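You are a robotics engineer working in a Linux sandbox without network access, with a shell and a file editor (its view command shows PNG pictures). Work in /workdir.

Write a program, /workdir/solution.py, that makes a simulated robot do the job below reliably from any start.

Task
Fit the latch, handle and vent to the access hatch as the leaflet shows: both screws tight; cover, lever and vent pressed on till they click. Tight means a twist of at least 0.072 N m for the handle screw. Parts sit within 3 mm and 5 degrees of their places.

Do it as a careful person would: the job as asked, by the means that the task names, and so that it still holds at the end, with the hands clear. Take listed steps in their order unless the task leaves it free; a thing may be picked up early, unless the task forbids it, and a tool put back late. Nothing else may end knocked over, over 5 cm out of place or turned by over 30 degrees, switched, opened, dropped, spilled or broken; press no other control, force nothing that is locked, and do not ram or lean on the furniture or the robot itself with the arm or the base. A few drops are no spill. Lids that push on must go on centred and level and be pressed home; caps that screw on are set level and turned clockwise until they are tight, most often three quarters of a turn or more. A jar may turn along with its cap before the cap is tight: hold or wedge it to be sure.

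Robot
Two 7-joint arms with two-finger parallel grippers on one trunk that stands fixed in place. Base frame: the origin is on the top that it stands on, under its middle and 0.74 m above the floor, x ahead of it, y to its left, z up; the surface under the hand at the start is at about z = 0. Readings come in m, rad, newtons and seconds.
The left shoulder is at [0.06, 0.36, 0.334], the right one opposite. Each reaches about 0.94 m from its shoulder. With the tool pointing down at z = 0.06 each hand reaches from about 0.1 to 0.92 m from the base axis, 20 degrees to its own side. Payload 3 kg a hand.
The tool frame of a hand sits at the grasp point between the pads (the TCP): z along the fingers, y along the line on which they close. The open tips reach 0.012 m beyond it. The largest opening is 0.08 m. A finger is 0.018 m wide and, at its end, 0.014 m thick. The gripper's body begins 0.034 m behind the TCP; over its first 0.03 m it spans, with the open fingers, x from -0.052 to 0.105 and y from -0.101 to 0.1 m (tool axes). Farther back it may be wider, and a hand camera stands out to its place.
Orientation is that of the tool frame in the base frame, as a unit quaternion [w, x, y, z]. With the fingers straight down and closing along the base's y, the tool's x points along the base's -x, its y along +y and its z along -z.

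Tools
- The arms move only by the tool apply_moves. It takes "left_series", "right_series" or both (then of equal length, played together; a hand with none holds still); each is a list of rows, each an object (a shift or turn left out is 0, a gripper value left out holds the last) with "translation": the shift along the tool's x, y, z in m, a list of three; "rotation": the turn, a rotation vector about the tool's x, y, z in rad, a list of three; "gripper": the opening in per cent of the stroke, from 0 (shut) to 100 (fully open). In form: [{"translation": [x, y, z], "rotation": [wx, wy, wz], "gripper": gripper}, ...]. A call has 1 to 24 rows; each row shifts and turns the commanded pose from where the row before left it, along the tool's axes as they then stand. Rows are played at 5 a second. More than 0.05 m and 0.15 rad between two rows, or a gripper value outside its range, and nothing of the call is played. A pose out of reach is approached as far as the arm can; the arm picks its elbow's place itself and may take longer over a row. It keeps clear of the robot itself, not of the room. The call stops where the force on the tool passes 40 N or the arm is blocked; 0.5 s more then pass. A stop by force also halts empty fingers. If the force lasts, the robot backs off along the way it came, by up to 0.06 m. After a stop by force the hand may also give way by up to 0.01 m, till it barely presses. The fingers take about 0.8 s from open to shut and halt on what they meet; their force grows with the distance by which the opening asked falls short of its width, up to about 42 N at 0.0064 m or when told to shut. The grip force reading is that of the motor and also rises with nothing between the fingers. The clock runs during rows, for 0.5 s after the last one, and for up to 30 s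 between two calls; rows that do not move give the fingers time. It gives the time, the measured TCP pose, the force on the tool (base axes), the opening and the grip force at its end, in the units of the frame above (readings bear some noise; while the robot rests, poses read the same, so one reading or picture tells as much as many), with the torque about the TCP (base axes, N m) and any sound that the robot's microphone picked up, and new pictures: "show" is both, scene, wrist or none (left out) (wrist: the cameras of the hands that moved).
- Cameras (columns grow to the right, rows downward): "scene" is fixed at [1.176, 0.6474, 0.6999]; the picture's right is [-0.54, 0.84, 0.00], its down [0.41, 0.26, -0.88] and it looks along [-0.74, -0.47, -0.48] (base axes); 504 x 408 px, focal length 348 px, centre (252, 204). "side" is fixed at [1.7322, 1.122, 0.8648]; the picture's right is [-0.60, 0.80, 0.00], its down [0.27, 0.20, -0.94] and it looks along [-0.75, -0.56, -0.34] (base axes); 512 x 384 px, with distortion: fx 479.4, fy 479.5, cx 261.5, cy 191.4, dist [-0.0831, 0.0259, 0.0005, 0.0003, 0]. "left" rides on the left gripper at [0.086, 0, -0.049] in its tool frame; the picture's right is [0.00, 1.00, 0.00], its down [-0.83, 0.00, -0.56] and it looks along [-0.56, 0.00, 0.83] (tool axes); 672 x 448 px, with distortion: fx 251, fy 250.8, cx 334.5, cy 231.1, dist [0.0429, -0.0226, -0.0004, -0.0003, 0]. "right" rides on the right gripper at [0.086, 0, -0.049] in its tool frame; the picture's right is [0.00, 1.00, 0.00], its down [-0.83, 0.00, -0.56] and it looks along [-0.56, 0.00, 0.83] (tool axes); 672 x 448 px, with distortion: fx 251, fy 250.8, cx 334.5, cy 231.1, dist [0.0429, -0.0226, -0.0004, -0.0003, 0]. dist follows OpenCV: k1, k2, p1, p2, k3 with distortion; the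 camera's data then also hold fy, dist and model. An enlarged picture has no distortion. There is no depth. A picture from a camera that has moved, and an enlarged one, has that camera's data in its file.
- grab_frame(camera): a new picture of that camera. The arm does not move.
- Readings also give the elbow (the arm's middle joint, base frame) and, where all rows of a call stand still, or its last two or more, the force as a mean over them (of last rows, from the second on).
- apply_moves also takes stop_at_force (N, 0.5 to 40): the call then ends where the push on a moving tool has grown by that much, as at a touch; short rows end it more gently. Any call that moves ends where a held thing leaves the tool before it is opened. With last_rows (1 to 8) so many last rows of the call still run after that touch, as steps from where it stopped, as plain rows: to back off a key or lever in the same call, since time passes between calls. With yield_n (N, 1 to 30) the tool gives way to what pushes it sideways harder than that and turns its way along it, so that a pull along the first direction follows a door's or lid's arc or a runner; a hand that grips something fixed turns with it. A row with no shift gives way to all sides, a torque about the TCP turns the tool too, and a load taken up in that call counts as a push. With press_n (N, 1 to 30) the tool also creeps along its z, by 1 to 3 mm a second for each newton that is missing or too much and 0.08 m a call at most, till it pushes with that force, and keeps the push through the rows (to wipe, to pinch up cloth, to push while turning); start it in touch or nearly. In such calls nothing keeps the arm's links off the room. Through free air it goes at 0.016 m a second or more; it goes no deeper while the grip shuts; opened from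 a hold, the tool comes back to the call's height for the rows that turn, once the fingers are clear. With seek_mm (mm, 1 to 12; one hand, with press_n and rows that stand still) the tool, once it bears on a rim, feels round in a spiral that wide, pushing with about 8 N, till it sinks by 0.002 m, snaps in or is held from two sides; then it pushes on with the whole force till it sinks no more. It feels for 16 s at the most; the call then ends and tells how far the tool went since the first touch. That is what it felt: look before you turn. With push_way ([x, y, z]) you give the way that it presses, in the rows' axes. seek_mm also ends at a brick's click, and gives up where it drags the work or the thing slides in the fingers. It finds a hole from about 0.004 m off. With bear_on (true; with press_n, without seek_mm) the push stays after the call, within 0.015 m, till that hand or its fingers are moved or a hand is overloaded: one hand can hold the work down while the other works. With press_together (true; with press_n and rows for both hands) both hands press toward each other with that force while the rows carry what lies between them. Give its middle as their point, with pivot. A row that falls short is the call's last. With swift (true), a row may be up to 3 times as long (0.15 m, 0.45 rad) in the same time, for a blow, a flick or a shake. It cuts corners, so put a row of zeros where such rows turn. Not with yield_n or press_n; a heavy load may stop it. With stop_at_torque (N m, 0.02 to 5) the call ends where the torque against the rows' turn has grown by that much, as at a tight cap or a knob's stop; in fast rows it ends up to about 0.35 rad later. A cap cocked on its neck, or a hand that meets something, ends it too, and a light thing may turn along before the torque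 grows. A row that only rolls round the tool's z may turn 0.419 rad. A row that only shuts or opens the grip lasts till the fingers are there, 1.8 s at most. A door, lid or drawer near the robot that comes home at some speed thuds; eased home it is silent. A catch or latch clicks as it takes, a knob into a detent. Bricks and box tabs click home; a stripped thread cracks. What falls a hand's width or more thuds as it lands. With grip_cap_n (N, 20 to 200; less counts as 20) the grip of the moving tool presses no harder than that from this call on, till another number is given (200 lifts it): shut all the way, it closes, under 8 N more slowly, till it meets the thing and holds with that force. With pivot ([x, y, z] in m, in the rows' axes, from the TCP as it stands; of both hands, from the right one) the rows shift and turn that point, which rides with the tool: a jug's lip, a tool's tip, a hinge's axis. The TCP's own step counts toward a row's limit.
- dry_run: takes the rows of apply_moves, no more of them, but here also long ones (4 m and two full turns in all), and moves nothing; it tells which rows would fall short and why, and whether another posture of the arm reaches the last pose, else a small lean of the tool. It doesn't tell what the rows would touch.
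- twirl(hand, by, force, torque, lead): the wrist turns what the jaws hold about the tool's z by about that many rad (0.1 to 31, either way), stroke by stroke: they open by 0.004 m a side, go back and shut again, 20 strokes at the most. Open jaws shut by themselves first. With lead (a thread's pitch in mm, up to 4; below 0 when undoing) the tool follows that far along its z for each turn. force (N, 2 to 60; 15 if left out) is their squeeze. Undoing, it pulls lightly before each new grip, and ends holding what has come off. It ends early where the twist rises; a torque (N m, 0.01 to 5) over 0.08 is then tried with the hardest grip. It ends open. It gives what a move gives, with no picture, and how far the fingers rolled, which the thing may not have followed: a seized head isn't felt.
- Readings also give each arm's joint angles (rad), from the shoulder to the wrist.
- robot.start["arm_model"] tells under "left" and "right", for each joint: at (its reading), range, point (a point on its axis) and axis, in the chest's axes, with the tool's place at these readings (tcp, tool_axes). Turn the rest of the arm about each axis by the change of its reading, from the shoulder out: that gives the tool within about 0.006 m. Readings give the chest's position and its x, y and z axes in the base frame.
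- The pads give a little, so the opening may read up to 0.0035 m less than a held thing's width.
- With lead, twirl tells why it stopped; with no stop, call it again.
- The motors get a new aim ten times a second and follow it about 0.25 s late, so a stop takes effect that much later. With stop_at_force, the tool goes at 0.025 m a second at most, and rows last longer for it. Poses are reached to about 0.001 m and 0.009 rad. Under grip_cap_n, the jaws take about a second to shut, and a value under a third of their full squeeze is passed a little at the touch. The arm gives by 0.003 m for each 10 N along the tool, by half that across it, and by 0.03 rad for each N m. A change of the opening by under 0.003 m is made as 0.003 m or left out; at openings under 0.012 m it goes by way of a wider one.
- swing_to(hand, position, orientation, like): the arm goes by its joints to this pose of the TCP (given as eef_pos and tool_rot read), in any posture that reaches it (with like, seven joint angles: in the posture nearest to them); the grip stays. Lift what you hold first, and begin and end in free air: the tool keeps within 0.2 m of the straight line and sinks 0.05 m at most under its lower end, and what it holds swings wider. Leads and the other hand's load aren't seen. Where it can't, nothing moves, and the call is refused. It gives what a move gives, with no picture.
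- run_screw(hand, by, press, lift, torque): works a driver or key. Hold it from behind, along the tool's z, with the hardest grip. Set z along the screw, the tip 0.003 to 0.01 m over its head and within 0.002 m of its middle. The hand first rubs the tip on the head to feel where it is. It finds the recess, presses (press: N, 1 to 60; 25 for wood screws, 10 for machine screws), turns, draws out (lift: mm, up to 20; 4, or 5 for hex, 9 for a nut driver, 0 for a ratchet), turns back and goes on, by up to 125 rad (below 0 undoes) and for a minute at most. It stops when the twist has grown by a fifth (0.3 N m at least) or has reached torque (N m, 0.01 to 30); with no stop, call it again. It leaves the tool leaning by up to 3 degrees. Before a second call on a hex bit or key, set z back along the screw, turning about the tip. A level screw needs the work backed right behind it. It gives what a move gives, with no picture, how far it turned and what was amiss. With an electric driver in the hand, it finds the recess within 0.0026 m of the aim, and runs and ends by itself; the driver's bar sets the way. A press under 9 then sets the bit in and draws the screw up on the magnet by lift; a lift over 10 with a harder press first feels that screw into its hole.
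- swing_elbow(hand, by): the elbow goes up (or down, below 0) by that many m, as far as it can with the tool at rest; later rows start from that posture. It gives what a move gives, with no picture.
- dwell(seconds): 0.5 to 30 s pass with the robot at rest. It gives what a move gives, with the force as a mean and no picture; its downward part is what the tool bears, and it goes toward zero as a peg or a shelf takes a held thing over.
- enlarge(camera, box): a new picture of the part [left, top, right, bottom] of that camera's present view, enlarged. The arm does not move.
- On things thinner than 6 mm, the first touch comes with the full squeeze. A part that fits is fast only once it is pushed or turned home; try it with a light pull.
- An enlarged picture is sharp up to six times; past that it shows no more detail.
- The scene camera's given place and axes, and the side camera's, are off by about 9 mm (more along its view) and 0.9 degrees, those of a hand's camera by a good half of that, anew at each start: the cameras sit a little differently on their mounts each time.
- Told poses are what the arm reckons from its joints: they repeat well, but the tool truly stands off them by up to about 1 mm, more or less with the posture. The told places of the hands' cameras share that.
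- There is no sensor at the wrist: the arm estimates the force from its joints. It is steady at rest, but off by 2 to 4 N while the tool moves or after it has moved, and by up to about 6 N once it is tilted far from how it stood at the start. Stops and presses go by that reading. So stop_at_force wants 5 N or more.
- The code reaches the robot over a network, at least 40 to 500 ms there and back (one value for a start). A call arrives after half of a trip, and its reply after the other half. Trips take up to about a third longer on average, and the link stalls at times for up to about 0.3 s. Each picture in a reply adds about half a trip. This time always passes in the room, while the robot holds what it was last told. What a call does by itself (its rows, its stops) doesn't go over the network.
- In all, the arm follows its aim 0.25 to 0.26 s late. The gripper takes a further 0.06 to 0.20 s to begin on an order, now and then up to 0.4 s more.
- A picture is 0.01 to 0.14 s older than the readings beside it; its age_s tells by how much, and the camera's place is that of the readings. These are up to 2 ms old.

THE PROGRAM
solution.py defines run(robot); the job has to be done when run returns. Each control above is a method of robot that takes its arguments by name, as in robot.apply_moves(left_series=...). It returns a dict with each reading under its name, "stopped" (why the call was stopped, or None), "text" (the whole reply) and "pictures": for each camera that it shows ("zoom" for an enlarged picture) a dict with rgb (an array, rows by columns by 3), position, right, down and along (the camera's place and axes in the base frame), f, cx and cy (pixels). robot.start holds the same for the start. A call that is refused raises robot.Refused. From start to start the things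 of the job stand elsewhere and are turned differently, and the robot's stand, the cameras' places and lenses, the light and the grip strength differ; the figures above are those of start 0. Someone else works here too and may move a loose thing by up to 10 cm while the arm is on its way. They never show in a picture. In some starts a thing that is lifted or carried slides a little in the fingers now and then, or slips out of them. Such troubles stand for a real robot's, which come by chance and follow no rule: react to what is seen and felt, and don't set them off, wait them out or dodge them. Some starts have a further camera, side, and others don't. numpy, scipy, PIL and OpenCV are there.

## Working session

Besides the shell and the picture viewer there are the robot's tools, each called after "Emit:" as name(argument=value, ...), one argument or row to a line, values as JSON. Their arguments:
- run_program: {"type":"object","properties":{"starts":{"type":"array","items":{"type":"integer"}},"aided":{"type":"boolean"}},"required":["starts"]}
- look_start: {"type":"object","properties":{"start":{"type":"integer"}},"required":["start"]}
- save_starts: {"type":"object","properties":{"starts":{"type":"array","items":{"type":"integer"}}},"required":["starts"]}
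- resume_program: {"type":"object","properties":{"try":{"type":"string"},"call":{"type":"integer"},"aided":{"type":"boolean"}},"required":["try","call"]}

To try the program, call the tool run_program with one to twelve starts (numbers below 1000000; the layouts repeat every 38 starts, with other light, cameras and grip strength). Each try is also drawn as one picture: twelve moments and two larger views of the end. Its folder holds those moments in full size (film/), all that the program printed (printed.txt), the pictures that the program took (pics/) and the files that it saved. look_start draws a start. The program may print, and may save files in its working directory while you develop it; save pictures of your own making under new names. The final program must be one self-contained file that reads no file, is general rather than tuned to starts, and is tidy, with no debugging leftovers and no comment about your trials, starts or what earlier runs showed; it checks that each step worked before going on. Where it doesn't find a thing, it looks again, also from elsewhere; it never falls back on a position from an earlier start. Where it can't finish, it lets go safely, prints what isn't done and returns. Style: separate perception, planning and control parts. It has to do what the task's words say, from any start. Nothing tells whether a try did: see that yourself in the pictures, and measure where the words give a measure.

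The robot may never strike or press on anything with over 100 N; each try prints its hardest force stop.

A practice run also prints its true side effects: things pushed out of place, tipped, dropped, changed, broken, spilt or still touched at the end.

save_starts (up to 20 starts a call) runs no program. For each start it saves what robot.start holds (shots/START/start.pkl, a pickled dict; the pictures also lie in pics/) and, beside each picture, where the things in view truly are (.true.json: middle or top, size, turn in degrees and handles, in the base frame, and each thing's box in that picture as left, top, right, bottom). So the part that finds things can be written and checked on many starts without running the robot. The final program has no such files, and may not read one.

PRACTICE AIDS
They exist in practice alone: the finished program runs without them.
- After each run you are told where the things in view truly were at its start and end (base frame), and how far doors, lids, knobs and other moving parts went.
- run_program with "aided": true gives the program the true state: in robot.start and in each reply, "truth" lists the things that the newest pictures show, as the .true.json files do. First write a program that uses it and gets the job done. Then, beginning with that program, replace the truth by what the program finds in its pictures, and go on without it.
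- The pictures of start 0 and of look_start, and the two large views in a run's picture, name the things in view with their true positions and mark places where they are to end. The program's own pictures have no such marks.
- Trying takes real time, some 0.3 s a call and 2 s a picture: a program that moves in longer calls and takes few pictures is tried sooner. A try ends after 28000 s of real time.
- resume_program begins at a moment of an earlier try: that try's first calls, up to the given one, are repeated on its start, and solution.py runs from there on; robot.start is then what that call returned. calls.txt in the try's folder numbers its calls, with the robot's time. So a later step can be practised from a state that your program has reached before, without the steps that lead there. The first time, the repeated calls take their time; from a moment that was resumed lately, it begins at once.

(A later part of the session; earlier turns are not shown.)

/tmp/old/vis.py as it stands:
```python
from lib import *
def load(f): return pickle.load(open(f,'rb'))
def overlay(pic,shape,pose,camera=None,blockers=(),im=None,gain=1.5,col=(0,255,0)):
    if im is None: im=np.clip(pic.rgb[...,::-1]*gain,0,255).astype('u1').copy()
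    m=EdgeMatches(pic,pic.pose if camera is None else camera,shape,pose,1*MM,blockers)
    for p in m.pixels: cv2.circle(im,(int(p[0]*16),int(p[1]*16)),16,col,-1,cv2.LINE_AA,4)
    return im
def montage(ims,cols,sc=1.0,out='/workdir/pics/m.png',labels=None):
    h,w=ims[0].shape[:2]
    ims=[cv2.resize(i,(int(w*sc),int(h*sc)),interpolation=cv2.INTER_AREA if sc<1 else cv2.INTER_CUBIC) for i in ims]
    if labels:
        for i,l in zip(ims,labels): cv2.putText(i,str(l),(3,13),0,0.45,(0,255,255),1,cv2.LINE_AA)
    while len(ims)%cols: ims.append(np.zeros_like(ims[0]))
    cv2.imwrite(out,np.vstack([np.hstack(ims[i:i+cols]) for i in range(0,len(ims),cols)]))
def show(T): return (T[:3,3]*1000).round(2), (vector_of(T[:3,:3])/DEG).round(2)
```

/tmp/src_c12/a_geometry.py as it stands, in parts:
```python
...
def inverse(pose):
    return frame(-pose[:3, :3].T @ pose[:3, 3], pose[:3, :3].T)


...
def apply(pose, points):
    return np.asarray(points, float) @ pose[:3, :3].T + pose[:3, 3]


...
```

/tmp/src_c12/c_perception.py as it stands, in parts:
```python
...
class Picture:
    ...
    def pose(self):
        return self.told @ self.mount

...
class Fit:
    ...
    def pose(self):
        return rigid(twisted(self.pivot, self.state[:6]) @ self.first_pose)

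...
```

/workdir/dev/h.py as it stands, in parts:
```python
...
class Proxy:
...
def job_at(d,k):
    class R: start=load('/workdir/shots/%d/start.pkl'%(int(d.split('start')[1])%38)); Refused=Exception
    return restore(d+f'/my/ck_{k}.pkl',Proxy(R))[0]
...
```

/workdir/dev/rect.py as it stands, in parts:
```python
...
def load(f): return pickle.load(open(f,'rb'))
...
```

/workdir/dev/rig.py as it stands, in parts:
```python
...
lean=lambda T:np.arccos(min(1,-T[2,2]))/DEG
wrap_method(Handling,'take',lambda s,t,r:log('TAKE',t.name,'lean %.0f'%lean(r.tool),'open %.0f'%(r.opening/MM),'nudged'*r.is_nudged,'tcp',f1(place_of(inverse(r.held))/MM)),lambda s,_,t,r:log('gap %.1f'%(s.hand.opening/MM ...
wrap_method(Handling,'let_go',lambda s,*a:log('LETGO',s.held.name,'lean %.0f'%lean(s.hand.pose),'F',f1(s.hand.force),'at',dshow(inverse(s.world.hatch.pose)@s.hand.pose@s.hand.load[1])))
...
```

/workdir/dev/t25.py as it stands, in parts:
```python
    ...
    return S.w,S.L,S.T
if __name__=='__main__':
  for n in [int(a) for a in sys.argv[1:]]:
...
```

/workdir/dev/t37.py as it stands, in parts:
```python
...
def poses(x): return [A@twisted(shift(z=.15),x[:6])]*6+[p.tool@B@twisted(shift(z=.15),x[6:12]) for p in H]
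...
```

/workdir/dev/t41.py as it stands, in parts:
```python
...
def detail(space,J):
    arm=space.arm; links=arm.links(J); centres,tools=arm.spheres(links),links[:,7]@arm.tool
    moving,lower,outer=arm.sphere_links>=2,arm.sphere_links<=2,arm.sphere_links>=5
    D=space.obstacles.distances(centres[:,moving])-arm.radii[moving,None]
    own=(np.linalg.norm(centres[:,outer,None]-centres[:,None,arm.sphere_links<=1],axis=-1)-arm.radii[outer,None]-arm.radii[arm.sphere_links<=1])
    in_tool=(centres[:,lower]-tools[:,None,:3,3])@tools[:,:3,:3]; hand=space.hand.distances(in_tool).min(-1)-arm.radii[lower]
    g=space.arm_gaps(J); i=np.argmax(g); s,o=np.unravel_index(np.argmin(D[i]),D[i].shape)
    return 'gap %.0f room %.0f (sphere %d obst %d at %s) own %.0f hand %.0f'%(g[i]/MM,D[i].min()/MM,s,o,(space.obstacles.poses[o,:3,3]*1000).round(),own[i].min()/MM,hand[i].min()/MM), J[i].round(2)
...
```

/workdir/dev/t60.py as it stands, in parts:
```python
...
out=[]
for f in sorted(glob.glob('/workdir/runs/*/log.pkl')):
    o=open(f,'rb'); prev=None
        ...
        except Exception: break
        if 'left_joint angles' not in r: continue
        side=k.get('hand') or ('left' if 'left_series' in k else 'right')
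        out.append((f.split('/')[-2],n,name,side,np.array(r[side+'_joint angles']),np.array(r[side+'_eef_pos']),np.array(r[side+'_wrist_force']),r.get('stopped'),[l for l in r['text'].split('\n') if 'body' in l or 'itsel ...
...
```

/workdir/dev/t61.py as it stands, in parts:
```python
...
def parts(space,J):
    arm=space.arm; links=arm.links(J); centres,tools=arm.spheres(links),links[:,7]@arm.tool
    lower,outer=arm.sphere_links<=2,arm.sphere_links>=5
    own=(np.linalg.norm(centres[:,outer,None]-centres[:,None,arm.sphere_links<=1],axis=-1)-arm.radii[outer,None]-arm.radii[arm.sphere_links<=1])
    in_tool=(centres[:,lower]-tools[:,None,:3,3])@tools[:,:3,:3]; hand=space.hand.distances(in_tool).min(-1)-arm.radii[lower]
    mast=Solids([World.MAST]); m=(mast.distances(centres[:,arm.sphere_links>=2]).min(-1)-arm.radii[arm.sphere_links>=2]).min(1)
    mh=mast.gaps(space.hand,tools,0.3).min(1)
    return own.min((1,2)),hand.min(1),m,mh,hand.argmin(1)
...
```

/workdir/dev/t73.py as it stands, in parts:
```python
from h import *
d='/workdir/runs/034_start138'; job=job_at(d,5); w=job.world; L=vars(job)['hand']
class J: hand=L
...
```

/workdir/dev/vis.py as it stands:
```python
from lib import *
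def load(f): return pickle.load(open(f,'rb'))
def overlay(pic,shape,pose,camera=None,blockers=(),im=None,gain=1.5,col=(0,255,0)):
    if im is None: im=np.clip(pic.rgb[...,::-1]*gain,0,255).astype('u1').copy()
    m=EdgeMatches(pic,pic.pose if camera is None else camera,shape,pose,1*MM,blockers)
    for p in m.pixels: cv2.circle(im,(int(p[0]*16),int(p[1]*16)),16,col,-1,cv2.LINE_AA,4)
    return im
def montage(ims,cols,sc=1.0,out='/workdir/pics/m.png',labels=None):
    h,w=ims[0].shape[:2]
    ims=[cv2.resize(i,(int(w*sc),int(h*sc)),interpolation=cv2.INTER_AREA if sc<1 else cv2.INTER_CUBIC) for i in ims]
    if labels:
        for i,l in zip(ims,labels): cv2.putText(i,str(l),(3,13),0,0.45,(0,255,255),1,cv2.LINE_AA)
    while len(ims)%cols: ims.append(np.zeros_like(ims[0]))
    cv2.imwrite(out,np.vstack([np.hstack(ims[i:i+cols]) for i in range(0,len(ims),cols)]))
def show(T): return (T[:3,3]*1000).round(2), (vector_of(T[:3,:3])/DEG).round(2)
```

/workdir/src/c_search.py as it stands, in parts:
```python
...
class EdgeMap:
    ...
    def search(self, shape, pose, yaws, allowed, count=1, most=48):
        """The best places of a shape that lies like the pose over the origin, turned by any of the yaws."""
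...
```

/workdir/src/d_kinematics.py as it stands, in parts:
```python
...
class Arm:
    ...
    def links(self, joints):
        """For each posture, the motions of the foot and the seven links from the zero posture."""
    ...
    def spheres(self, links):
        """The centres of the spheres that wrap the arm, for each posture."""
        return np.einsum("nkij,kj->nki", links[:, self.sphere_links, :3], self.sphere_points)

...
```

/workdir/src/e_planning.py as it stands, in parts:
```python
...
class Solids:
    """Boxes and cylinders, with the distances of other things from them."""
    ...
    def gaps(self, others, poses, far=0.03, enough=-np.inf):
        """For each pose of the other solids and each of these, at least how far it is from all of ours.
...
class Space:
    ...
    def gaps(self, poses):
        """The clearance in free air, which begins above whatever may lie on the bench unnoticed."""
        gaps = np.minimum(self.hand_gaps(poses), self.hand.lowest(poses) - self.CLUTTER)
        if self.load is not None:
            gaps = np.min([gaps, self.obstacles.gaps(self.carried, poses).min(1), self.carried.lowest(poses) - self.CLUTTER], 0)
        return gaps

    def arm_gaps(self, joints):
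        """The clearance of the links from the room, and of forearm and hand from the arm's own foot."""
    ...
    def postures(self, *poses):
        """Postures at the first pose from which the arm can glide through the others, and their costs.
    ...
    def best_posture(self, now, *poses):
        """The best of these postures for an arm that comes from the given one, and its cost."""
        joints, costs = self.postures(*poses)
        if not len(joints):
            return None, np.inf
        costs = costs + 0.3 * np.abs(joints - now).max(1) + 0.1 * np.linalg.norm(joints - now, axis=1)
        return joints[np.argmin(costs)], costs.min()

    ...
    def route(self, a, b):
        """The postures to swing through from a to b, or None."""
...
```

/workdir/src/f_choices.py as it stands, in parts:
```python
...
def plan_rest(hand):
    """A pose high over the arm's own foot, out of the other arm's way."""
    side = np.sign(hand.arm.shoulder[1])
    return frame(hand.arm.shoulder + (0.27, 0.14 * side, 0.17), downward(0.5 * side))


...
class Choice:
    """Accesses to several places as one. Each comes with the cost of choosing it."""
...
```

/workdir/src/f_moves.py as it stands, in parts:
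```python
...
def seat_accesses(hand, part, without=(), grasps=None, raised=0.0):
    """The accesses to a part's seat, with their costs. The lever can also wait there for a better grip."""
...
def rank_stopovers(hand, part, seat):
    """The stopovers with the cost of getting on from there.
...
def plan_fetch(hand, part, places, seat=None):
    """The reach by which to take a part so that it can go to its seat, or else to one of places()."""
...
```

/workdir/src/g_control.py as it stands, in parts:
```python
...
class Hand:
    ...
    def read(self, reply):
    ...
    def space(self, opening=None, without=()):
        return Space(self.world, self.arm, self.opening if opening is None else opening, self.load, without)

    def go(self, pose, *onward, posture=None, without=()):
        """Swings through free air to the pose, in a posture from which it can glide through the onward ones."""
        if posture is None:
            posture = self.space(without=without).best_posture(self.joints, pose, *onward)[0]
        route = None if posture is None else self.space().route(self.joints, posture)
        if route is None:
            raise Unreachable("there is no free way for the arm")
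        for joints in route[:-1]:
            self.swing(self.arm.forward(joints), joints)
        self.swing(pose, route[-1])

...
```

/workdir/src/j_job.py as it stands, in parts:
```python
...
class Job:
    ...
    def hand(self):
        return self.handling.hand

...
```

View /workdir/pics/m.png

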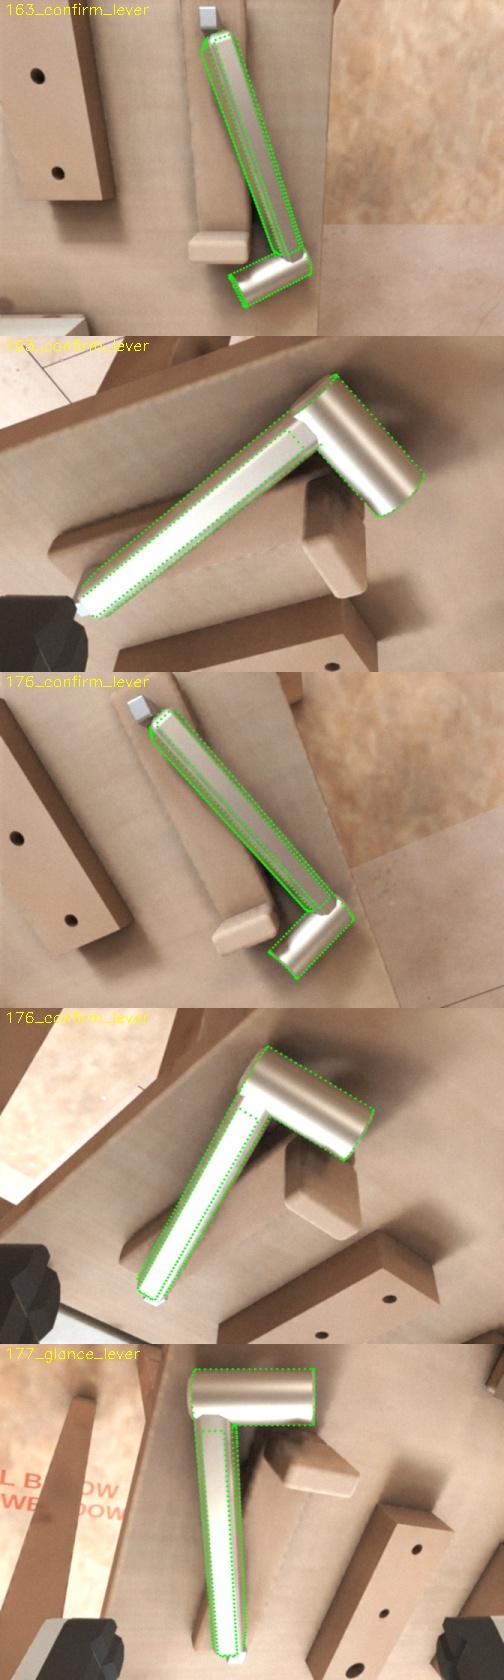

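```bash
cd /workdir/dev; cat > t76.py <<'E'
from h import *
def replies(d):
    out={}; f=open(d+'/log.pkl','rb')
    while True:
        try: n,name,k,r=pickle.load(f); out[n]=(name,k,r)
        except EOFError: return out
def near(job,r,side,without=()):
    H=[h.hand for h in job.pair if h.hand.side==side][0]
    for h in job.pair: h.hand.read(r)
    w=job.world; sp=H.space(None,without); O=sp.obstacles
    print('tcp',(H.pose[:3,3]/MM).round(),'z',H.pose[:3,2].round(2),'y',H.pose[:3,1].round(2),'open %.0f'%(H.opening/MM),'J',H.joints.round(2),'armgap %.0f'%(sp.arm_gaps(H.joints[None])[0]/MM),'F',H.force.round(1),'M',np.round(r[side+'_ft_torque'],2))
    res=[]
    for o in range(len(O.poses)):
        g=Solids([(O.round[o],O.poses[o],O.halves[o])]).gaps(sp.hand,[H.pose])[0]
        if g.min()<0.012: print('   gap %.1f hand solid %d obst at bench'%(g.min()/MM,g.argmin()),(apply(inverse(w.bench),O.poses[o,:3,3])/MM).round(),(O.halves[o]/MM).round())
    return H
if __name__=='__main__':
    d='/workdir/runs/'+sys.argv[1]; R=replies(d); job=job_at(d,int(sys.argv[2]))
    for c in sys.argv[4:]:
        print(c,R[int(c)][0],R[int(c)][2]['stopped'] and R[int(c)][2]['stopped'][:60]); near(job,R[int(c)][2],sys.argv[3])
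E
python3 t76.py 036_start139 9 left 531 532 534 581; grep -n -B6 "fingers met something on their way to the second" ../runs/036_start139/log.txt | cut -c1-150
```

```text
531 enlarge None
89-  #183 t344 55 confirm screw s0.63 sh1.00 d [-1.2 -1.2 0.1][0.0 0.0 -3.0]
90-  #183 t344 56 confirm screw s0.71 sh1.00 d [-0.8 -0.7 2.6][0.6 -2.0 -2.6]
91-  #183 t344 TAKE second screw lean 29 open 35  tcp [8.6 -5.0 -8.1]
92-  #187 t354 57 glance screw s0.69 sh1.00 d [0.7 0.2 -0.9][-0.0 -0.0 2.2]
93-  #189 t362 REPLY row 21 (left hand): touch as was asked; the commanded pose n  z 16.0 F [0.0 0.4 0.8]
94-  #191 t364 REPLY row 2 (left hand): touch as was asked; the commanded pose no  z 16.2 F [1.0 2.0 1.2]
95:Trouble while trying to fit the first screw: the fingers met something on their way to the second screw.Traceback (most recent call last):
  File "/workdir/dev/t76.py", line 20, in <module>
    print(c,R[int(c)][0],R[int(c)][2]['stopped'] and R[int(c)][2]['stopped'][:60]); near(job,R[int(c)][2],sys.argv[3])
                                                                                    ~~~~^^^^^^^^^^^^^^^^^^^^^^^^^^^^^^
  File "/workdir/dev/t76.py", line 9, in near
    for h in job.pair: h.hand.read(r)
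                       ~~~~~~~~~~~^^^
  File "/workdir/src/g_control.py", line 21, in read
    w, x, y, z = reply[f"{self.side}_tool_rot"]
                 ~~~~~^^^^^^^^^^^^^^^^^^^^^^^^^
KeyError: 'right_tool_rot'
```

```bash
cd /workdir/dev; python3 t76.py 036_start139 9 left 530 532 534 581;  python3 t76.py 036_start139 5 left 189 191;  python3 - <<'E'
from t76 import *
R=replies('/workdir/runs/036_start139')
for c in (532,533,534): print(c,len(R[c][1].get('left_series',[])),R[c][1]['left_series'][-1],R[c][2]['text'][-400:])
E
```

```text
530 swing_to None
tcp [342. 316.  95.] z [ 0.   -0.39 -0.92] y [-0.36  0.86 -0.36] open 21 J [-0.1  -0.13  0.22  2.98  1.1   0.48 -0.55] armgap 45 F [ 1.  -0.7 -0.5] M [0.01 0.03 0.06]
532 apply_moves stopped in row 16 (left hand): the force on the tool changed
tcp [342. 316.  41.] z [-0.   -0.39 -0.92] y [-0.35  0.86 -0.36] open 21 J [-0.08  0.14  0.23  2.88  1.4   0.37 -0.87] armgap 69 F [-1.2 -0.1 -0.3] M [-0.1  -0.32  0.18]
   gap -0.4 hand solid 1 obst at bench [ 49. 222.  21.] [56.  9.  7.]
534 apply_moves stopped in row 3 (left hand): the force on the tool changed 
tcp [342. 317.  41.] z [-0.   -0.39 -0.92] y [-0.35  0.86 -0.36] open 21 J [-0.08  0.15  0.23  2.88  1.4   0.37 -0.87] armgap 69 F [-0.2  0.1  0.2] M [-0.15 -0.2   0.23]
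   gap -0.2 hand solid 1 obst at bench [ 49. 222.  21.] [56.  9.  7.]
581 apply_moves stopped in row 17 (left hand): the force on the tool changed
tcp [356. 324.  40.] z [ 0.24 -0.27 -0.93] y [ 0.33 -0.88  0.34] open 21 J [-1.42  0.66  0.9   2.77 -2.26  0.18 -1.14] armgap 51 F [-1.4  0.   2.8] M [-0.23 -0.07  0.21]
   gap 1.0 hand solid 3 obst at bench [ 88. 203.  25.] [ 6. 15. 16.]
   gap 1.9 hand solid 0 obst at bench [ 49. 222.  21.] [56.  9.  7.]
189 apply_moves stopped in row 21 (left hand): the force on the tool changed
tcp [261. 161.  16.] z [-0.12 -0.47 -0.87] y [ 0.95 -0.3   0.03] open 35 J [-0.82  0.86  0.72  2.74 -2.11  0.09  0.  ] armgap 27 F [0.  0.4 0.8] M [ 0.03 -0.02  0.29]
   gap 1.8 hand solid 0 obst at bench [300.   0. -50.] [1200.  900.   50.]
   gap 6.0 hand solid 8 obst at bench [ 0.  0. 35.] [53. 35. 35.]
   gap 9.0 hand solid 6 obst at bench [ 13. 121.  10.] [58. 20. 10.]
   gap 9.9 hand solid 13 obst at bench [ 34. 203.   6.] [59. 15.  6.]
   gap 3.5 hand solid 13 obst at bench [-11. 203.  20.] [4. 4. 8.]
   gap 6.0 hand solid 3 obst at bench [ 9. 64.  5.] [4. 4. 1.]
   gap 4.1 hand solid 3 obst at bench [ 8. 63.  5.] [4. 4. 2.]
   gap 8.5 hand solid 3 obst at bench [19. 70.  4.] [ 2.  2. 11.]
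   gap 6.0 hand solid 1 obst at bench [-23.  63.   5.] [4. 4. 1.]
   gap 3.6 hand solid 1 obst at bench [-21.  63.   5.] [4. 4. 2.]
   gap 5.1 hand solid 0 obst at bench [-34.  66.   4.] [ 2.  2. 11.]
   gap 3.4 hand solid 13 obst at bench [ 49. 222.  21.] [56.  9.  7.]
191 apply_moves stopped in row 2 (left hand): the force on the tool changed 
tcp [262. 161.  16.] z [-0.11 -0.47 -0.88] y [ 0.95 -0.3   0.03] open 35 J [-0.84  0.87  0.73  2.74 -2.13  0.11  0.01] armgap 26 F [1.  2.  1.2] M [-0.05  0.03  0.21]
   gap 1.7 hand solid 0 obst at bench [300.   0. -50.] [1200.  900.   50.]
   gap 6.5 hand solid 8 obst at bench [ 0.  0. 35.] [53. 35. 35.]
   gap 9.0 hand solid 6 obst at bench [ 13. 121.  10.] [58. 20. 10.]
   gap 10.3 hand solid 13 obst at bench [ 34. 203.   6.] [59. 15.  6.]
   gap 3.2 hand solid 13 obst at bench [-11. 203.  20.] [4. 4. 8.]
   gap 5.9 hand solid 3 obst at bench [ 9. 64.  5.] [4. 4. 1.]
   gap 4.0 hand solid 3 obst at bench [ 8. 63.  5.] [4. 4. 2.]
   gap 8.4 hand solid 3 obst at bench [19. 70.  4.] [ 2.  2. 11.]
   gap 6.2 hand solid 1 obst at bench [-23.  63.   5.] [4. 4. 1.]
   gap 3.8 hand solid 1 obst at bench [-21.  63.   5.] [4. 4. 2.]
   gap 4.9 hand solid 0 obst at bench [-34.  66.   4.] [ 2.  2. 11.]
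   gap 3.5 hand solid 13 obst at bench [ 49. 222.  21.] [56.  9.  7.]
532 18 {'translation': [-0.0005376771759056931, 0.0014359692438244698, 0.003568610619958973], 'rotation': [-2.092803181535204e-05, 5.67221297738135e-05, 0.00014319027144527543]} .299, -0.391, 1.723, 0.511]
right_elbow: [-0.126, -0.4731, 0.5769]
left joints allow a turn about the tool's z of: [2.618, -2.967]
chest position: [-0.0, -0.0, 0.3341]
chest axes: [[1.0, 0.0, 0.0], [0.0, 1.0, 0.0001], [0.0, -0.0001, 1.0]]
stopped in row 16 (left hand): the force on the tool changed by as much as was asked; the commanded pose now lies on the row's line, as far along as the tool got
533 1 {'translation': [0.0004090258188542695, -0.0010990903000802354, -0.0027612856411063647], 'rotation': [-0.00028005138237936316, 0.0008586364758680096, -0.00031842445637270627]} 
right_wrist_force: [0.9, -0.5, -3.0]
right_ft_torque: [0.15, 0.05, -0.05]
right_finger_gap: 0.0419
right_grasp_force: 27.8
right_joint angles: [0.367, -0.949, -0.482, 2.299, -0.391, 1.723, 0.511]
right_elbow: [-0.126, -0.4731, 0.5769]
left joints allow a turn about the tool's z of: [2.793, -2.793]
chest position: [-0.0, -0.0, 0.3341]
chest axes: [[1.0, 0.0, 0.0], [0.0, 1.0, 0.0], [0.0, 0.0, 1.0]]
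534 5 {'translation': [-0.0005209835475107338, 0.0014456162827392594, 0.0036194879098161714], 'rotation': [0.00036706943170747205, -0.0011254334849638142, 0.0004173658535423488]} 0.482, 2.299, -0.391, 1.723, 0.511]
right_elbow: [-0.126, -0.4731, 0.5769]
left joints allow a turn about the tool's z of: [2.618, -2.967]
chest position: [-0.0, -0.0, 0.3341]
chest axes: [[1.0, 0.0, 0.0], [0.0, 1.0, 0.0], [0.0, 0.0, 1.0]]
stopped in row 3 (left hand): the force on the tool changed by as much as was asked; the commanded pose now lies on the row's line, as far along as the tool got
```

```bash
cd /workdir/dev; cat > t77.py <<'E'
from t76 import *
def setup(run,ck,call):
    d='/workdir/runs/'+run; R=replies(d); job=job_at(d,ck)
    c=call
    while 'left_tool_rot' not in R[c][2]: c-=1
    for h in job.pair: h.hand.read(R[c][2])
    return job
def probe(H,part):
    seat=Choice(seat_accesses(H,part)); stops=functools.cache(lambda:rank_stopovers(H,part,seat))
    r=plan_fetch(H,part,stops,seat); H.opening=r.opening if H.space(.08).gaps([H.pose,r.out[-1]]).min()<=8*MM else .08
    chain=[*r.out[::-1],r.tool,*r.over]; J,c=H.space(without=[part]).postures(*chain)
    print('now',H.joints.round(2),(H.pose[:3,3]/MM).round(),'goal',(r.out[-1][:3,3]/MM).round(),'cost %.1f'%r.cost,'open',H.opening,len(J))
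    best=H.space(without=[part]).best_posture(H.joints,*chain)[0]; sp=H.space()
    for j in [best,*J[::max(1,len(J)//4)]]:
        t0=time.time(); rt=sp.route(H.joints,j); print(j.round(2),'gap %.0f arm %.0f'%(sp.gaps([r.out[-1]])[0]/MM,sp.arm_gaps(j[None])[0]/MM),rt and len(rt),'%.1fs'%(time.time()-t0))
    return r,best
if __name__=='__main__':
  for run,ck,call,pi in (('036_start139',9,484,7),('036_start139',5,172,4),('036_start155',5,255,4),('036_start172',9,None,7),('036_start167',5,None,4)):
    if call is None:
        L=open(f'/workdir/runs/{run}/log.txt').read().split('\n'); i=[k for k,l in enumerate(L) if 'no free way' in l][0]; print(L[i-1]); call=int(re.search(r'#(\d+)',L[i-1])[1])
    job=setup(run,ck,call); print(run,ck)
    try: probe(job.hand,job.world.parts[pi])
    except Exception as e: print(repr(e))
E
python3 t77.py;  grep -n -B3 "first screw: there is no free" ../runs/036_start139/log.txt | cut -c1-150
```

```text
036_start139 9
now [ 1.18 -0.32 -1.36  2.83 -0.73  0.48 -1.47] [412. 366. 121.] goal [341. 314.  95.] cost 4.7 open 0.08 54
[-0.55  0.21  0.16  2.79 -2.01 -0.38 -1.1 ] gap 8 arm 64 None 2.4s
[ 2.37 -0.23 -2.75  2.76 -2.12 -0.34 -0.98] gap 8 arm 74 None 2.6s
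[ 1.85 -0.47 -1.87  2.64  2.81 -0.26  0.64] gap 8 arm 60 None 2.3s
[-0.55  0.21  0.16  2.79 -2.01 -0.38 -1.1 ] gap 8 arm 64 None 2.3s
[-1.13  0.34  0.87  2.65 -2.7  -0.27 -0.32] gap 8 arm 66 None 2.3s
[-1.39  0.59  1.5   2.73  2.25 -0.31  1.3 ] gap 8 arm 58 None 2.2s
036_start139 5
now [ 1.53 -0.51 -1.15  2.83 -0.77  0.69 -1.68] [358. 182. 160.] goal [280. 166.  88.] cost 4.5 open 0.08 26
[-0.06  0.26  0.24  2.76 -2.   -0.35  0.4 ] gap 17 arm 70 2 0.1s
[ 2.83 -0.3  -2.63  2.71 -2.23 -0.3   0.64] gap 17 arm 76 4 2.8s
[ 2.68 -0.35 -2.42  2.64 -2.54 -0.27  1.  ] gap 17 arm 76 3 2.1s
[-0.15  0.27  0.33  2.75 -2.06 -0.33  0.46] gap 17 arm 76 2 0.1s
[-0.4   0.33  0.63  2.67 -2.39 -0.28  0.82] gap 17 arm 76 4 0.4s
[-0.5   0.38  0.8   2.62 -2.69 -0.26  1.18] gap 17 arm 76 4 0.8s
036_start155 5
AttributeError("'NoneType' object has no attribute 'out'")
  #471 t808 TAKE lever lean 22 open 44 nudged tcp [0.0 -7.1 7.1]
036_start172 9
AttributeError("'NoneType' object has no attribute 'out'")
  #227 t388 TAKE first screw lean 7 open 17  tcp [9.5 0.0 1.7]
036_start167 5
now [-0.56  0.15  1.19  2.81  2.68 -0.3  -1.68] [247. 266.  91.] goal [231. 260.  95.] cost 9.2 open 0.08 2
[ 0.8   0.11 -0.53  2.79 -2.73 -0.36  0.46] gap 26 arm 12 None 1.2s
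[ 0.8   0.11 -0.53  2.79 -2.73 -0.36  0.46] gap 26 arm 12 None 1.2s
[ 0.65  0.1  -0.36  2.79 -2.78 -0.36  0.52] gap 26 arm 12 None 1.1s
78-STEP 5 fit the first screw real 332
79-  #164 t294 50 confirm screw s0.79 sh1.00 d [-0.6 0.0 0.1][-0.1 0.1 -0.7]
80-  #164 t294 TAKE first screw lean 22 open 80 nudged tcp [9.3 0.0 3.9]
81:Trouble while trying to fit the first screw: there is no free way for the arm.
```

```bash
cd /workdir/dev; cat > t78.py <<'E'
from t77 import *
from t41 import detail
job=setup('036_start139',9,630); R=replies('/workdir/runs/036_start139')
for c in (629,630,641,642):
    r=R[c][2]; print(c,R[c][0],'L',np.round(r['left_joint angles'],2),r['left_elbow'],'R',np.round(r['right_joint angles'],2),r['right_eef_pos'])
    for h in job.pair: h.hand.read(r)
    H=[h.hand for h in job.pair if h.hand.side=='right'][0]; print('   ',detail(H.space(),H.joints[None])[0])
job=setup('036_start155',5,349); print([(h.hand.side,h.hand.joints.round(2)) for h in job.pair])
for h in job.pair:
    H=h.hand; J,c=H.space().postures(plan_rest(H)); i=np.argsort(c)[:1]; print(H.side,J[i].round(2),c[i],H.arm.spheres(H.arm.links(J[i]))[0,8:10].mean(0))
E
python3 t78.py; grep -h "REFUSED" ../runs/036*/log.txt | wc -l;  grep -h "leant\|blocked\|other arm\|itself" ../runs/036*/log.txt | cut -c1-260
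```

```text
629 swing_to L [-0.87 -0.82  0.24  2.32  0.17  1.62 -0.19] [-0.038, 0.214, 0.6091] R [ 0.89  1.09  0.59  1.01 -0.7   1.33 -1.55] [0.3526, 0.3378, 0.1276]
    gap 25 room 33 (sphere 4 obst 4 at [-30.   0. 500.]) own 304 hand 429
630 apply_moves L [-0.87 -0.82  0.24  2.32  0.17  1.62 -0.19] [-0.038, 0.214, 0.6091] R [ 0.75  1.36  1.18  0.91 -1.32  1.61 -1.62] [0.3467, 0.3399, 0.1203]
    gap 3 room 11 (sphere 2 obst 1 at [ 529. -332.  175.]) own 299 hand 415
641 swing_to L [-0.87 -0.82  0.24  2.32  0.17  1.62 -0.19] [-0.038, 0.214, 0.6091] R [ 0.91  1.1   0.57  0.99 -0.64  1.36 -1.96] [0.3438, 0.3299, 0.1132]
    gap 24 room 32 (sphere 4 obst 4 at [-30.   0. 500.]) own 305 hand 420
642 apply_moves L [-0.87 -0.82  0.24  2.32  0.17  1.62 -0.19] [-0.038, 0.214, 0.6091] R [ 0.7   1.37  1.2   0.95 -1.24  1.6  -1.83] [0.3436, 0.3304, 0.1143]
    gap -6 room 2 (sphere 2 obst 1 at [ 529. -332.  175.]) own 299 hand 411
[('right', array([-0.87, -0.82,  0.24,  2.32,  0.18,  1.63, -0.19])), ('left', array([-1.21,  0.05,  1.54,  1.96, -0.04,  1.18, -2.79]))]
right [[-0.44 -0.79 -0.02  2.32 -0.02  1.6   0.04]] [0.0041] [-0.0903 -0.2914  0.6158]
left [[-0.44 -0.79 -0.02  2.32 -0.02  1.6   0.04]] [0.0041] [-0.0902  0.2915  0.6158]
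67
  #630 t1238 REPLY  right hand out of reach, approached as far as the arm can: row 3 (row 3: the arm would meet the other arm; short by 0.003 m and 0.087 rad) z 120.3 F [-0.2 -1.1 0.4]
  #642 t1265 REPLY row 1 (right hand): the arm was blocked; the commanded pose  the right forearm leant on something, up to 15 N z 114.3 F [2.5 0.2 1.4]
  #386 t724 REPLY row 11 (right hand): the arm was blocked (forearm on somethi the right forearm leant on something, up to 45 N | hardest press of base, trunk or arm so far: 45 N z 127.8 F [-1.0 -0.3 -1.4]
  #387 t726 REPLY  the right forearm leant on something, up to 14 N | hardest press of base, trunk or arm so far: 45 N z 279.3 F [0.4 0.6 -0.4]
  #671 t1230 REPLY row 3 (right hand): the arm was blocked (forearm on somethin the right forearm leant on something, up to 44 N | hardest press of base, trunk or arm so far: 43 N z 145.8 F [0.8 -3.2 -0.3]
  #259 t448 REPLY  the right forearm leant on something, up to 6 N z 87.7 F [2.6 1.0 0.6]
```

```bash
cd /workdir/dev; grep -B7 -A3 "up to 45 N" ../runs/036_start167/log.txt | cut -c1-250;  grep -B7 -A3 "up to 44 N" ../runs/036_start172/log.txt | cut -c1-250; grep -B3 "up to 6 N" ../runs/036*/log.txt | cut -c1-200; cat > t79.py <<'E'
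from t77 import *
from t41 import detail
for run,ck,cs in (('036_start167',6,range(383,388)),('036_start172',9,range(668,673)),('036_start130',4,range(256,261))):
  job=job_at('/workdir/runs/'+run,ck); R=replies('/workdir/runs/'+run)
  for c in cs:
    r=R[c][2]
    if 'left_elbow' not in r: continue
    print(c,R[c][0],'R',np.round(r['right_joint angles'],2),r['right_eef_pos'],'elbow',r['right_elbow'])
    for h in job.pair: h.hand.read(r)
    H=[h.hand for h in job.pair if h.hand.side=='right'][0]; print('   ',detail(H.space(),H.joints[None])[0])
E
python3 t79.py
```

```text
REFUSED swing_to {'hand': '', 'position': [0.29, 0.302, 0.116], 'orientation': [0.0, 0.981, -0.195, 0.0], 'like': [0.858, 0.79, 0.466, 1.558, -0.422, 0.895, -1.278]} from [0.873, 0.36, 0.333, 1.895, -0.216, 0.942, -1.665] [0.3032, 0.2087, 0.2219] it 
REFUSED swing_to {'hand': '', 'position': [0.273, 0.325, 0.088], 'orientation': [-0.105, 0.0, 0.995, 0.0], 'like': [0.903, 0.92, 0.437, 1.392, -0.182, 0.967, 1.302]} from [-0.131, 0.834, 1.417, 1.951, -0.7, 0.41, -0.517] [0.3384, 0.2786, 0.3669] it f
REFUSED swing_to {'hand': '', 'position': [0.273, 0.325, 0.088], 'orientation': [-0.105, 0.0, 0.995, 0.0], 'like': [0.903, 0.92, 0.437, 1.392, -0.182, 0.967, 1.302]} from [0.393, 0.869, 0.918, 1.672, -0.429, 0.686, 0.389] [0.3159, 0.3155, 0.1831] it 
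  #383 t709 107 confirm screw s0.80 sh1.00 d [2.9 -0.3 0.1][-0.0 0.1 -0.1]
  #383 t709 TAKE second screw lean 22 open 24 nudged tcp [9.3 0.0 3.9]
REFUSED swing_to {'hand': '', 'position': [0.233, 0.324, 0.095], 'orientation': [0.026, 0.973, 0.134, -0.187], 'like': [0.828, 1.025, 0.624, 1.273, -0.228, 1.184, -2.058]} from [0.419, 0.361, 0.482, 1.719, 0.731, 1.356, -0.309] [0.3593, 0.1874, 0.346
REFUSED swing_to {'hand': '', 'position': [0.233, 0.324, 0.095], 'orientation': [0.026, 0.973, 0.134, -0.187], 'like': [0.828, 1.025, 0.624, 1.273, -0.228, 1.184, -2.058]} from [0.614, 0.702, 0.567, 1.491, 0.236, 1.274, -1.176] [0.3047, 0.2599, 0.222
  #386 t724 REPLY row 11 (right hand): the arm was blocked (forearm on somethi the right forearm leant on something, up to 45 N | hardest press of base, trunk or arm so far: 45 N z 127.8 F [-1.0 -0.3 -1.4]
Trouble while trying to fit the second screw: the arm did not get to where it was sent.
  #387 t726 REPLY  the right forearm leant on something, up to 14 N | hardest press of base, trunk or arm so far: 45 N z 279.3 F [0.4 0.6 -0.4]
  #389 t729 REPLY  hardest press of base, trunk or arm so far: 45 N z 254.6 F [0.8 1.7 -1.6]
  #660 t1204 197 glance driver s0.92 sh0.90 d [0.1 -0.1 -0.1][-0.0 0.0 0.1]
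  #665 t1214 198 measure_load driver s0.94 sh0.89 d [0.2 0.1 -0.6][-0.1 -0.0 -0.0]
  #665 t1214 199 measure_load driver s0.85 sh0.88 d [-1.7 0.0 -0.8][0.0 -1.0 -0.0]
  #665 t1214 gap 42.2
  #665 t1214 REST left driver
REFUSED swing_to {'hand': '', 'position': [0.25, 0.334, 0.114], 'orientation': [0.0, 1.0, -0.0, 0.0], 'like': [0.717, 0.99, 0.808, 1.429, -0.769, 1.053, -1.458]} from [0.606, 0.639, 0.73, 1.766, -0.52, 0.939, -0.803] [0.2733, 0.2597, 0.1746] it found
REFUSED swing_to {'hand': '', 'position': [0.25, 0.334, 0.114], 'orientation': [0.0, 1.0, -0.0, 0.0], 'like': [0.717, 0.99, 0.808, 1.429, -0.769, 1.053, -1.458]} from [0.681, 0.808, 0.744, 1.592, -0.618, 0.995, -1.145] [0.2594, 0.3015, 0.1481] it fou
  #671 t1230 REPLY row 3 (right hand): the arm was blocked (forearm on somethin the right forearm leant on something, up to 44 N | hardest press of base, trunk or arm so far: 43 N z 145.8 F [0.8 -3.2 -0.3]
  #672 t1232 REPLY  hardest press of base, trunk or arm so far: 43 N z 263.8 F [-0.8 -2.2 -0.7]
  #673 t1233 REPLY  hardest press of base, trunk or arm so far: 43 N z 251.5 F [-0.8 -0.6 0.6]
  #674 t1233 200 confirm lever s0.72 sh1.00 d [-0.1 -0.3 -0.2][-0.2 0.2 0.4]
../runs/036_start174/log.txt-REFUSED swing_to {'hand': '', 'position': [0.283, 0.298, 0.116], 'orientation': [0.0, 1.0, -0.0, 0.0], 'like': [0.82, 0.787, 0.514, 1.586, -0.464, 0.893, -1.638]} from [0.
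../runs/036_start174/log.txt-REFUSED swing_to {'hand': '', 'position': [0.259, 0.312, 0.088], 'orientation': [-0.103, -0.194, 0.975, -0.02], 'like': [0.857, 0.934, 0.529, 1.395, -0.304, 1.055, 1.002]}
../runs/036_start174/log.txt-REFUSED swing_to {'hand': '', 'position': [0.259, 0.312, 0.088], 'orientation': [-0.103, -0.194, 0.975, -0.02], 'like': [0.857, 0.934, 0.529, 1.395, -0.304, 1.055, 1.002]}
../runs/036_start174/log.txt:  #259 t448 REPLY  the right forearm leant on something, up to 6 N z 87.7 F [2.6 1.0 0.6]
384 swing_to R [ 0.42  0.36  0.48  1.72  0.73  1.36 -0.31] [0.3593, 0.1874, 0.3462] elbow [0.209, -0.2519, 0.6039]
    gap 101 room 109 (sphere 4 obst 4 at [-30.   0. 500.]) own 281 hand 410
385 swing_to R [ 0.61  0.7   0.57  1.49  0.24  1.27 -1.18] [0.3047, 0.2599, 0.222] elbow [0.2448, -0.1761, 0.531]
    gap 74 room 82 (sphere 4 obst 4 at [-30.   0. 500.]) own 292 hand 409
386 apply_moves R [ 0.58  1.13  0.96  1.3  -0.49  1.27 -1.7 ] [0.2518, 0.3133, 0.1278] elbow [0.278, -0.1351, 0.4269]
    gap -12 room -4 (sphere 3 obst 1 at [ 529. -333.  175.]) own 293 hand 421
387 swing_to R [ 0.53  0.57  0.42  1.46 -0.34  1.11 -2.12] [0.5422, 0.1708, 0.2793] elbow [0.2449, -0.213, 0.5589]
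    gap 95 room 103 (sphere 4 obst 4 at [-30.   0. 500.]) own 296 hand 423
668 swing_to R [ 0.61  0.64  0.73  1.77 -0.52  0.94 -0.8 ] [0.2733, 0.2597, 0.1746] elbow [0.2239, -0.179, 0.551]
    gap 16 room 24 (sphere 14 obst 26 at [309. 488. 584.]) own 272 hand 414
670 swing_to R [ 0.68  0.81  0.74  1.59 -0.62  1.   -1.14] [0.2594, 0.3015, 0.1481] elbow [0.235, -0.1459, 0.5089]
    gap 15 room 23 (sphere 14 obst 26 at [309. 488. 584.]) own 283 hand 423
671 apply_moves R [ 0.47  1.11  1.15  1.52 -1.06  1.22 -1.06] [0.2596, 0.3108, 0.1458] elbow [0.2919, -0.1579, 0.4439]
    gap -21 room -13 (sphere 3 obst 1 at [ 528. -281.  175.]) own 282 hand 418
672 swing_to R [ 0.56  0.34  0.73  1.89 -0.29  1.1  -0.86] [0.2668, 0.2016, 0.2638] elbow [0.1678, -0.2281, 0.6121]
    gap 40 room 48 (sphere 14 obst 26 at [309. 488. 584.]) own 263 hand 390
257 swing_to R [-0.74  0.6   0.41  1.73  0.14  1.43 -1.82] [0.5874, -0.5021, 0.1579] elbow [0.2611, -0.4971, 0.552]
    gap 108 room 116 (sphere 0 obst 1 at [ 210. -821.  175.]) own 282 hand 384
258 swing_to R [-0.04  0.44 -0.05  1.98 -0.21  1.35 -0.25] [0.5308, -0.4446, 0.1366] elbow [0.2682, -0.373, 0.586]
    gap 144 room 152 (sphere 0 obst 1 at [ 210. -821.  175.]) own 274 hand 349
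```

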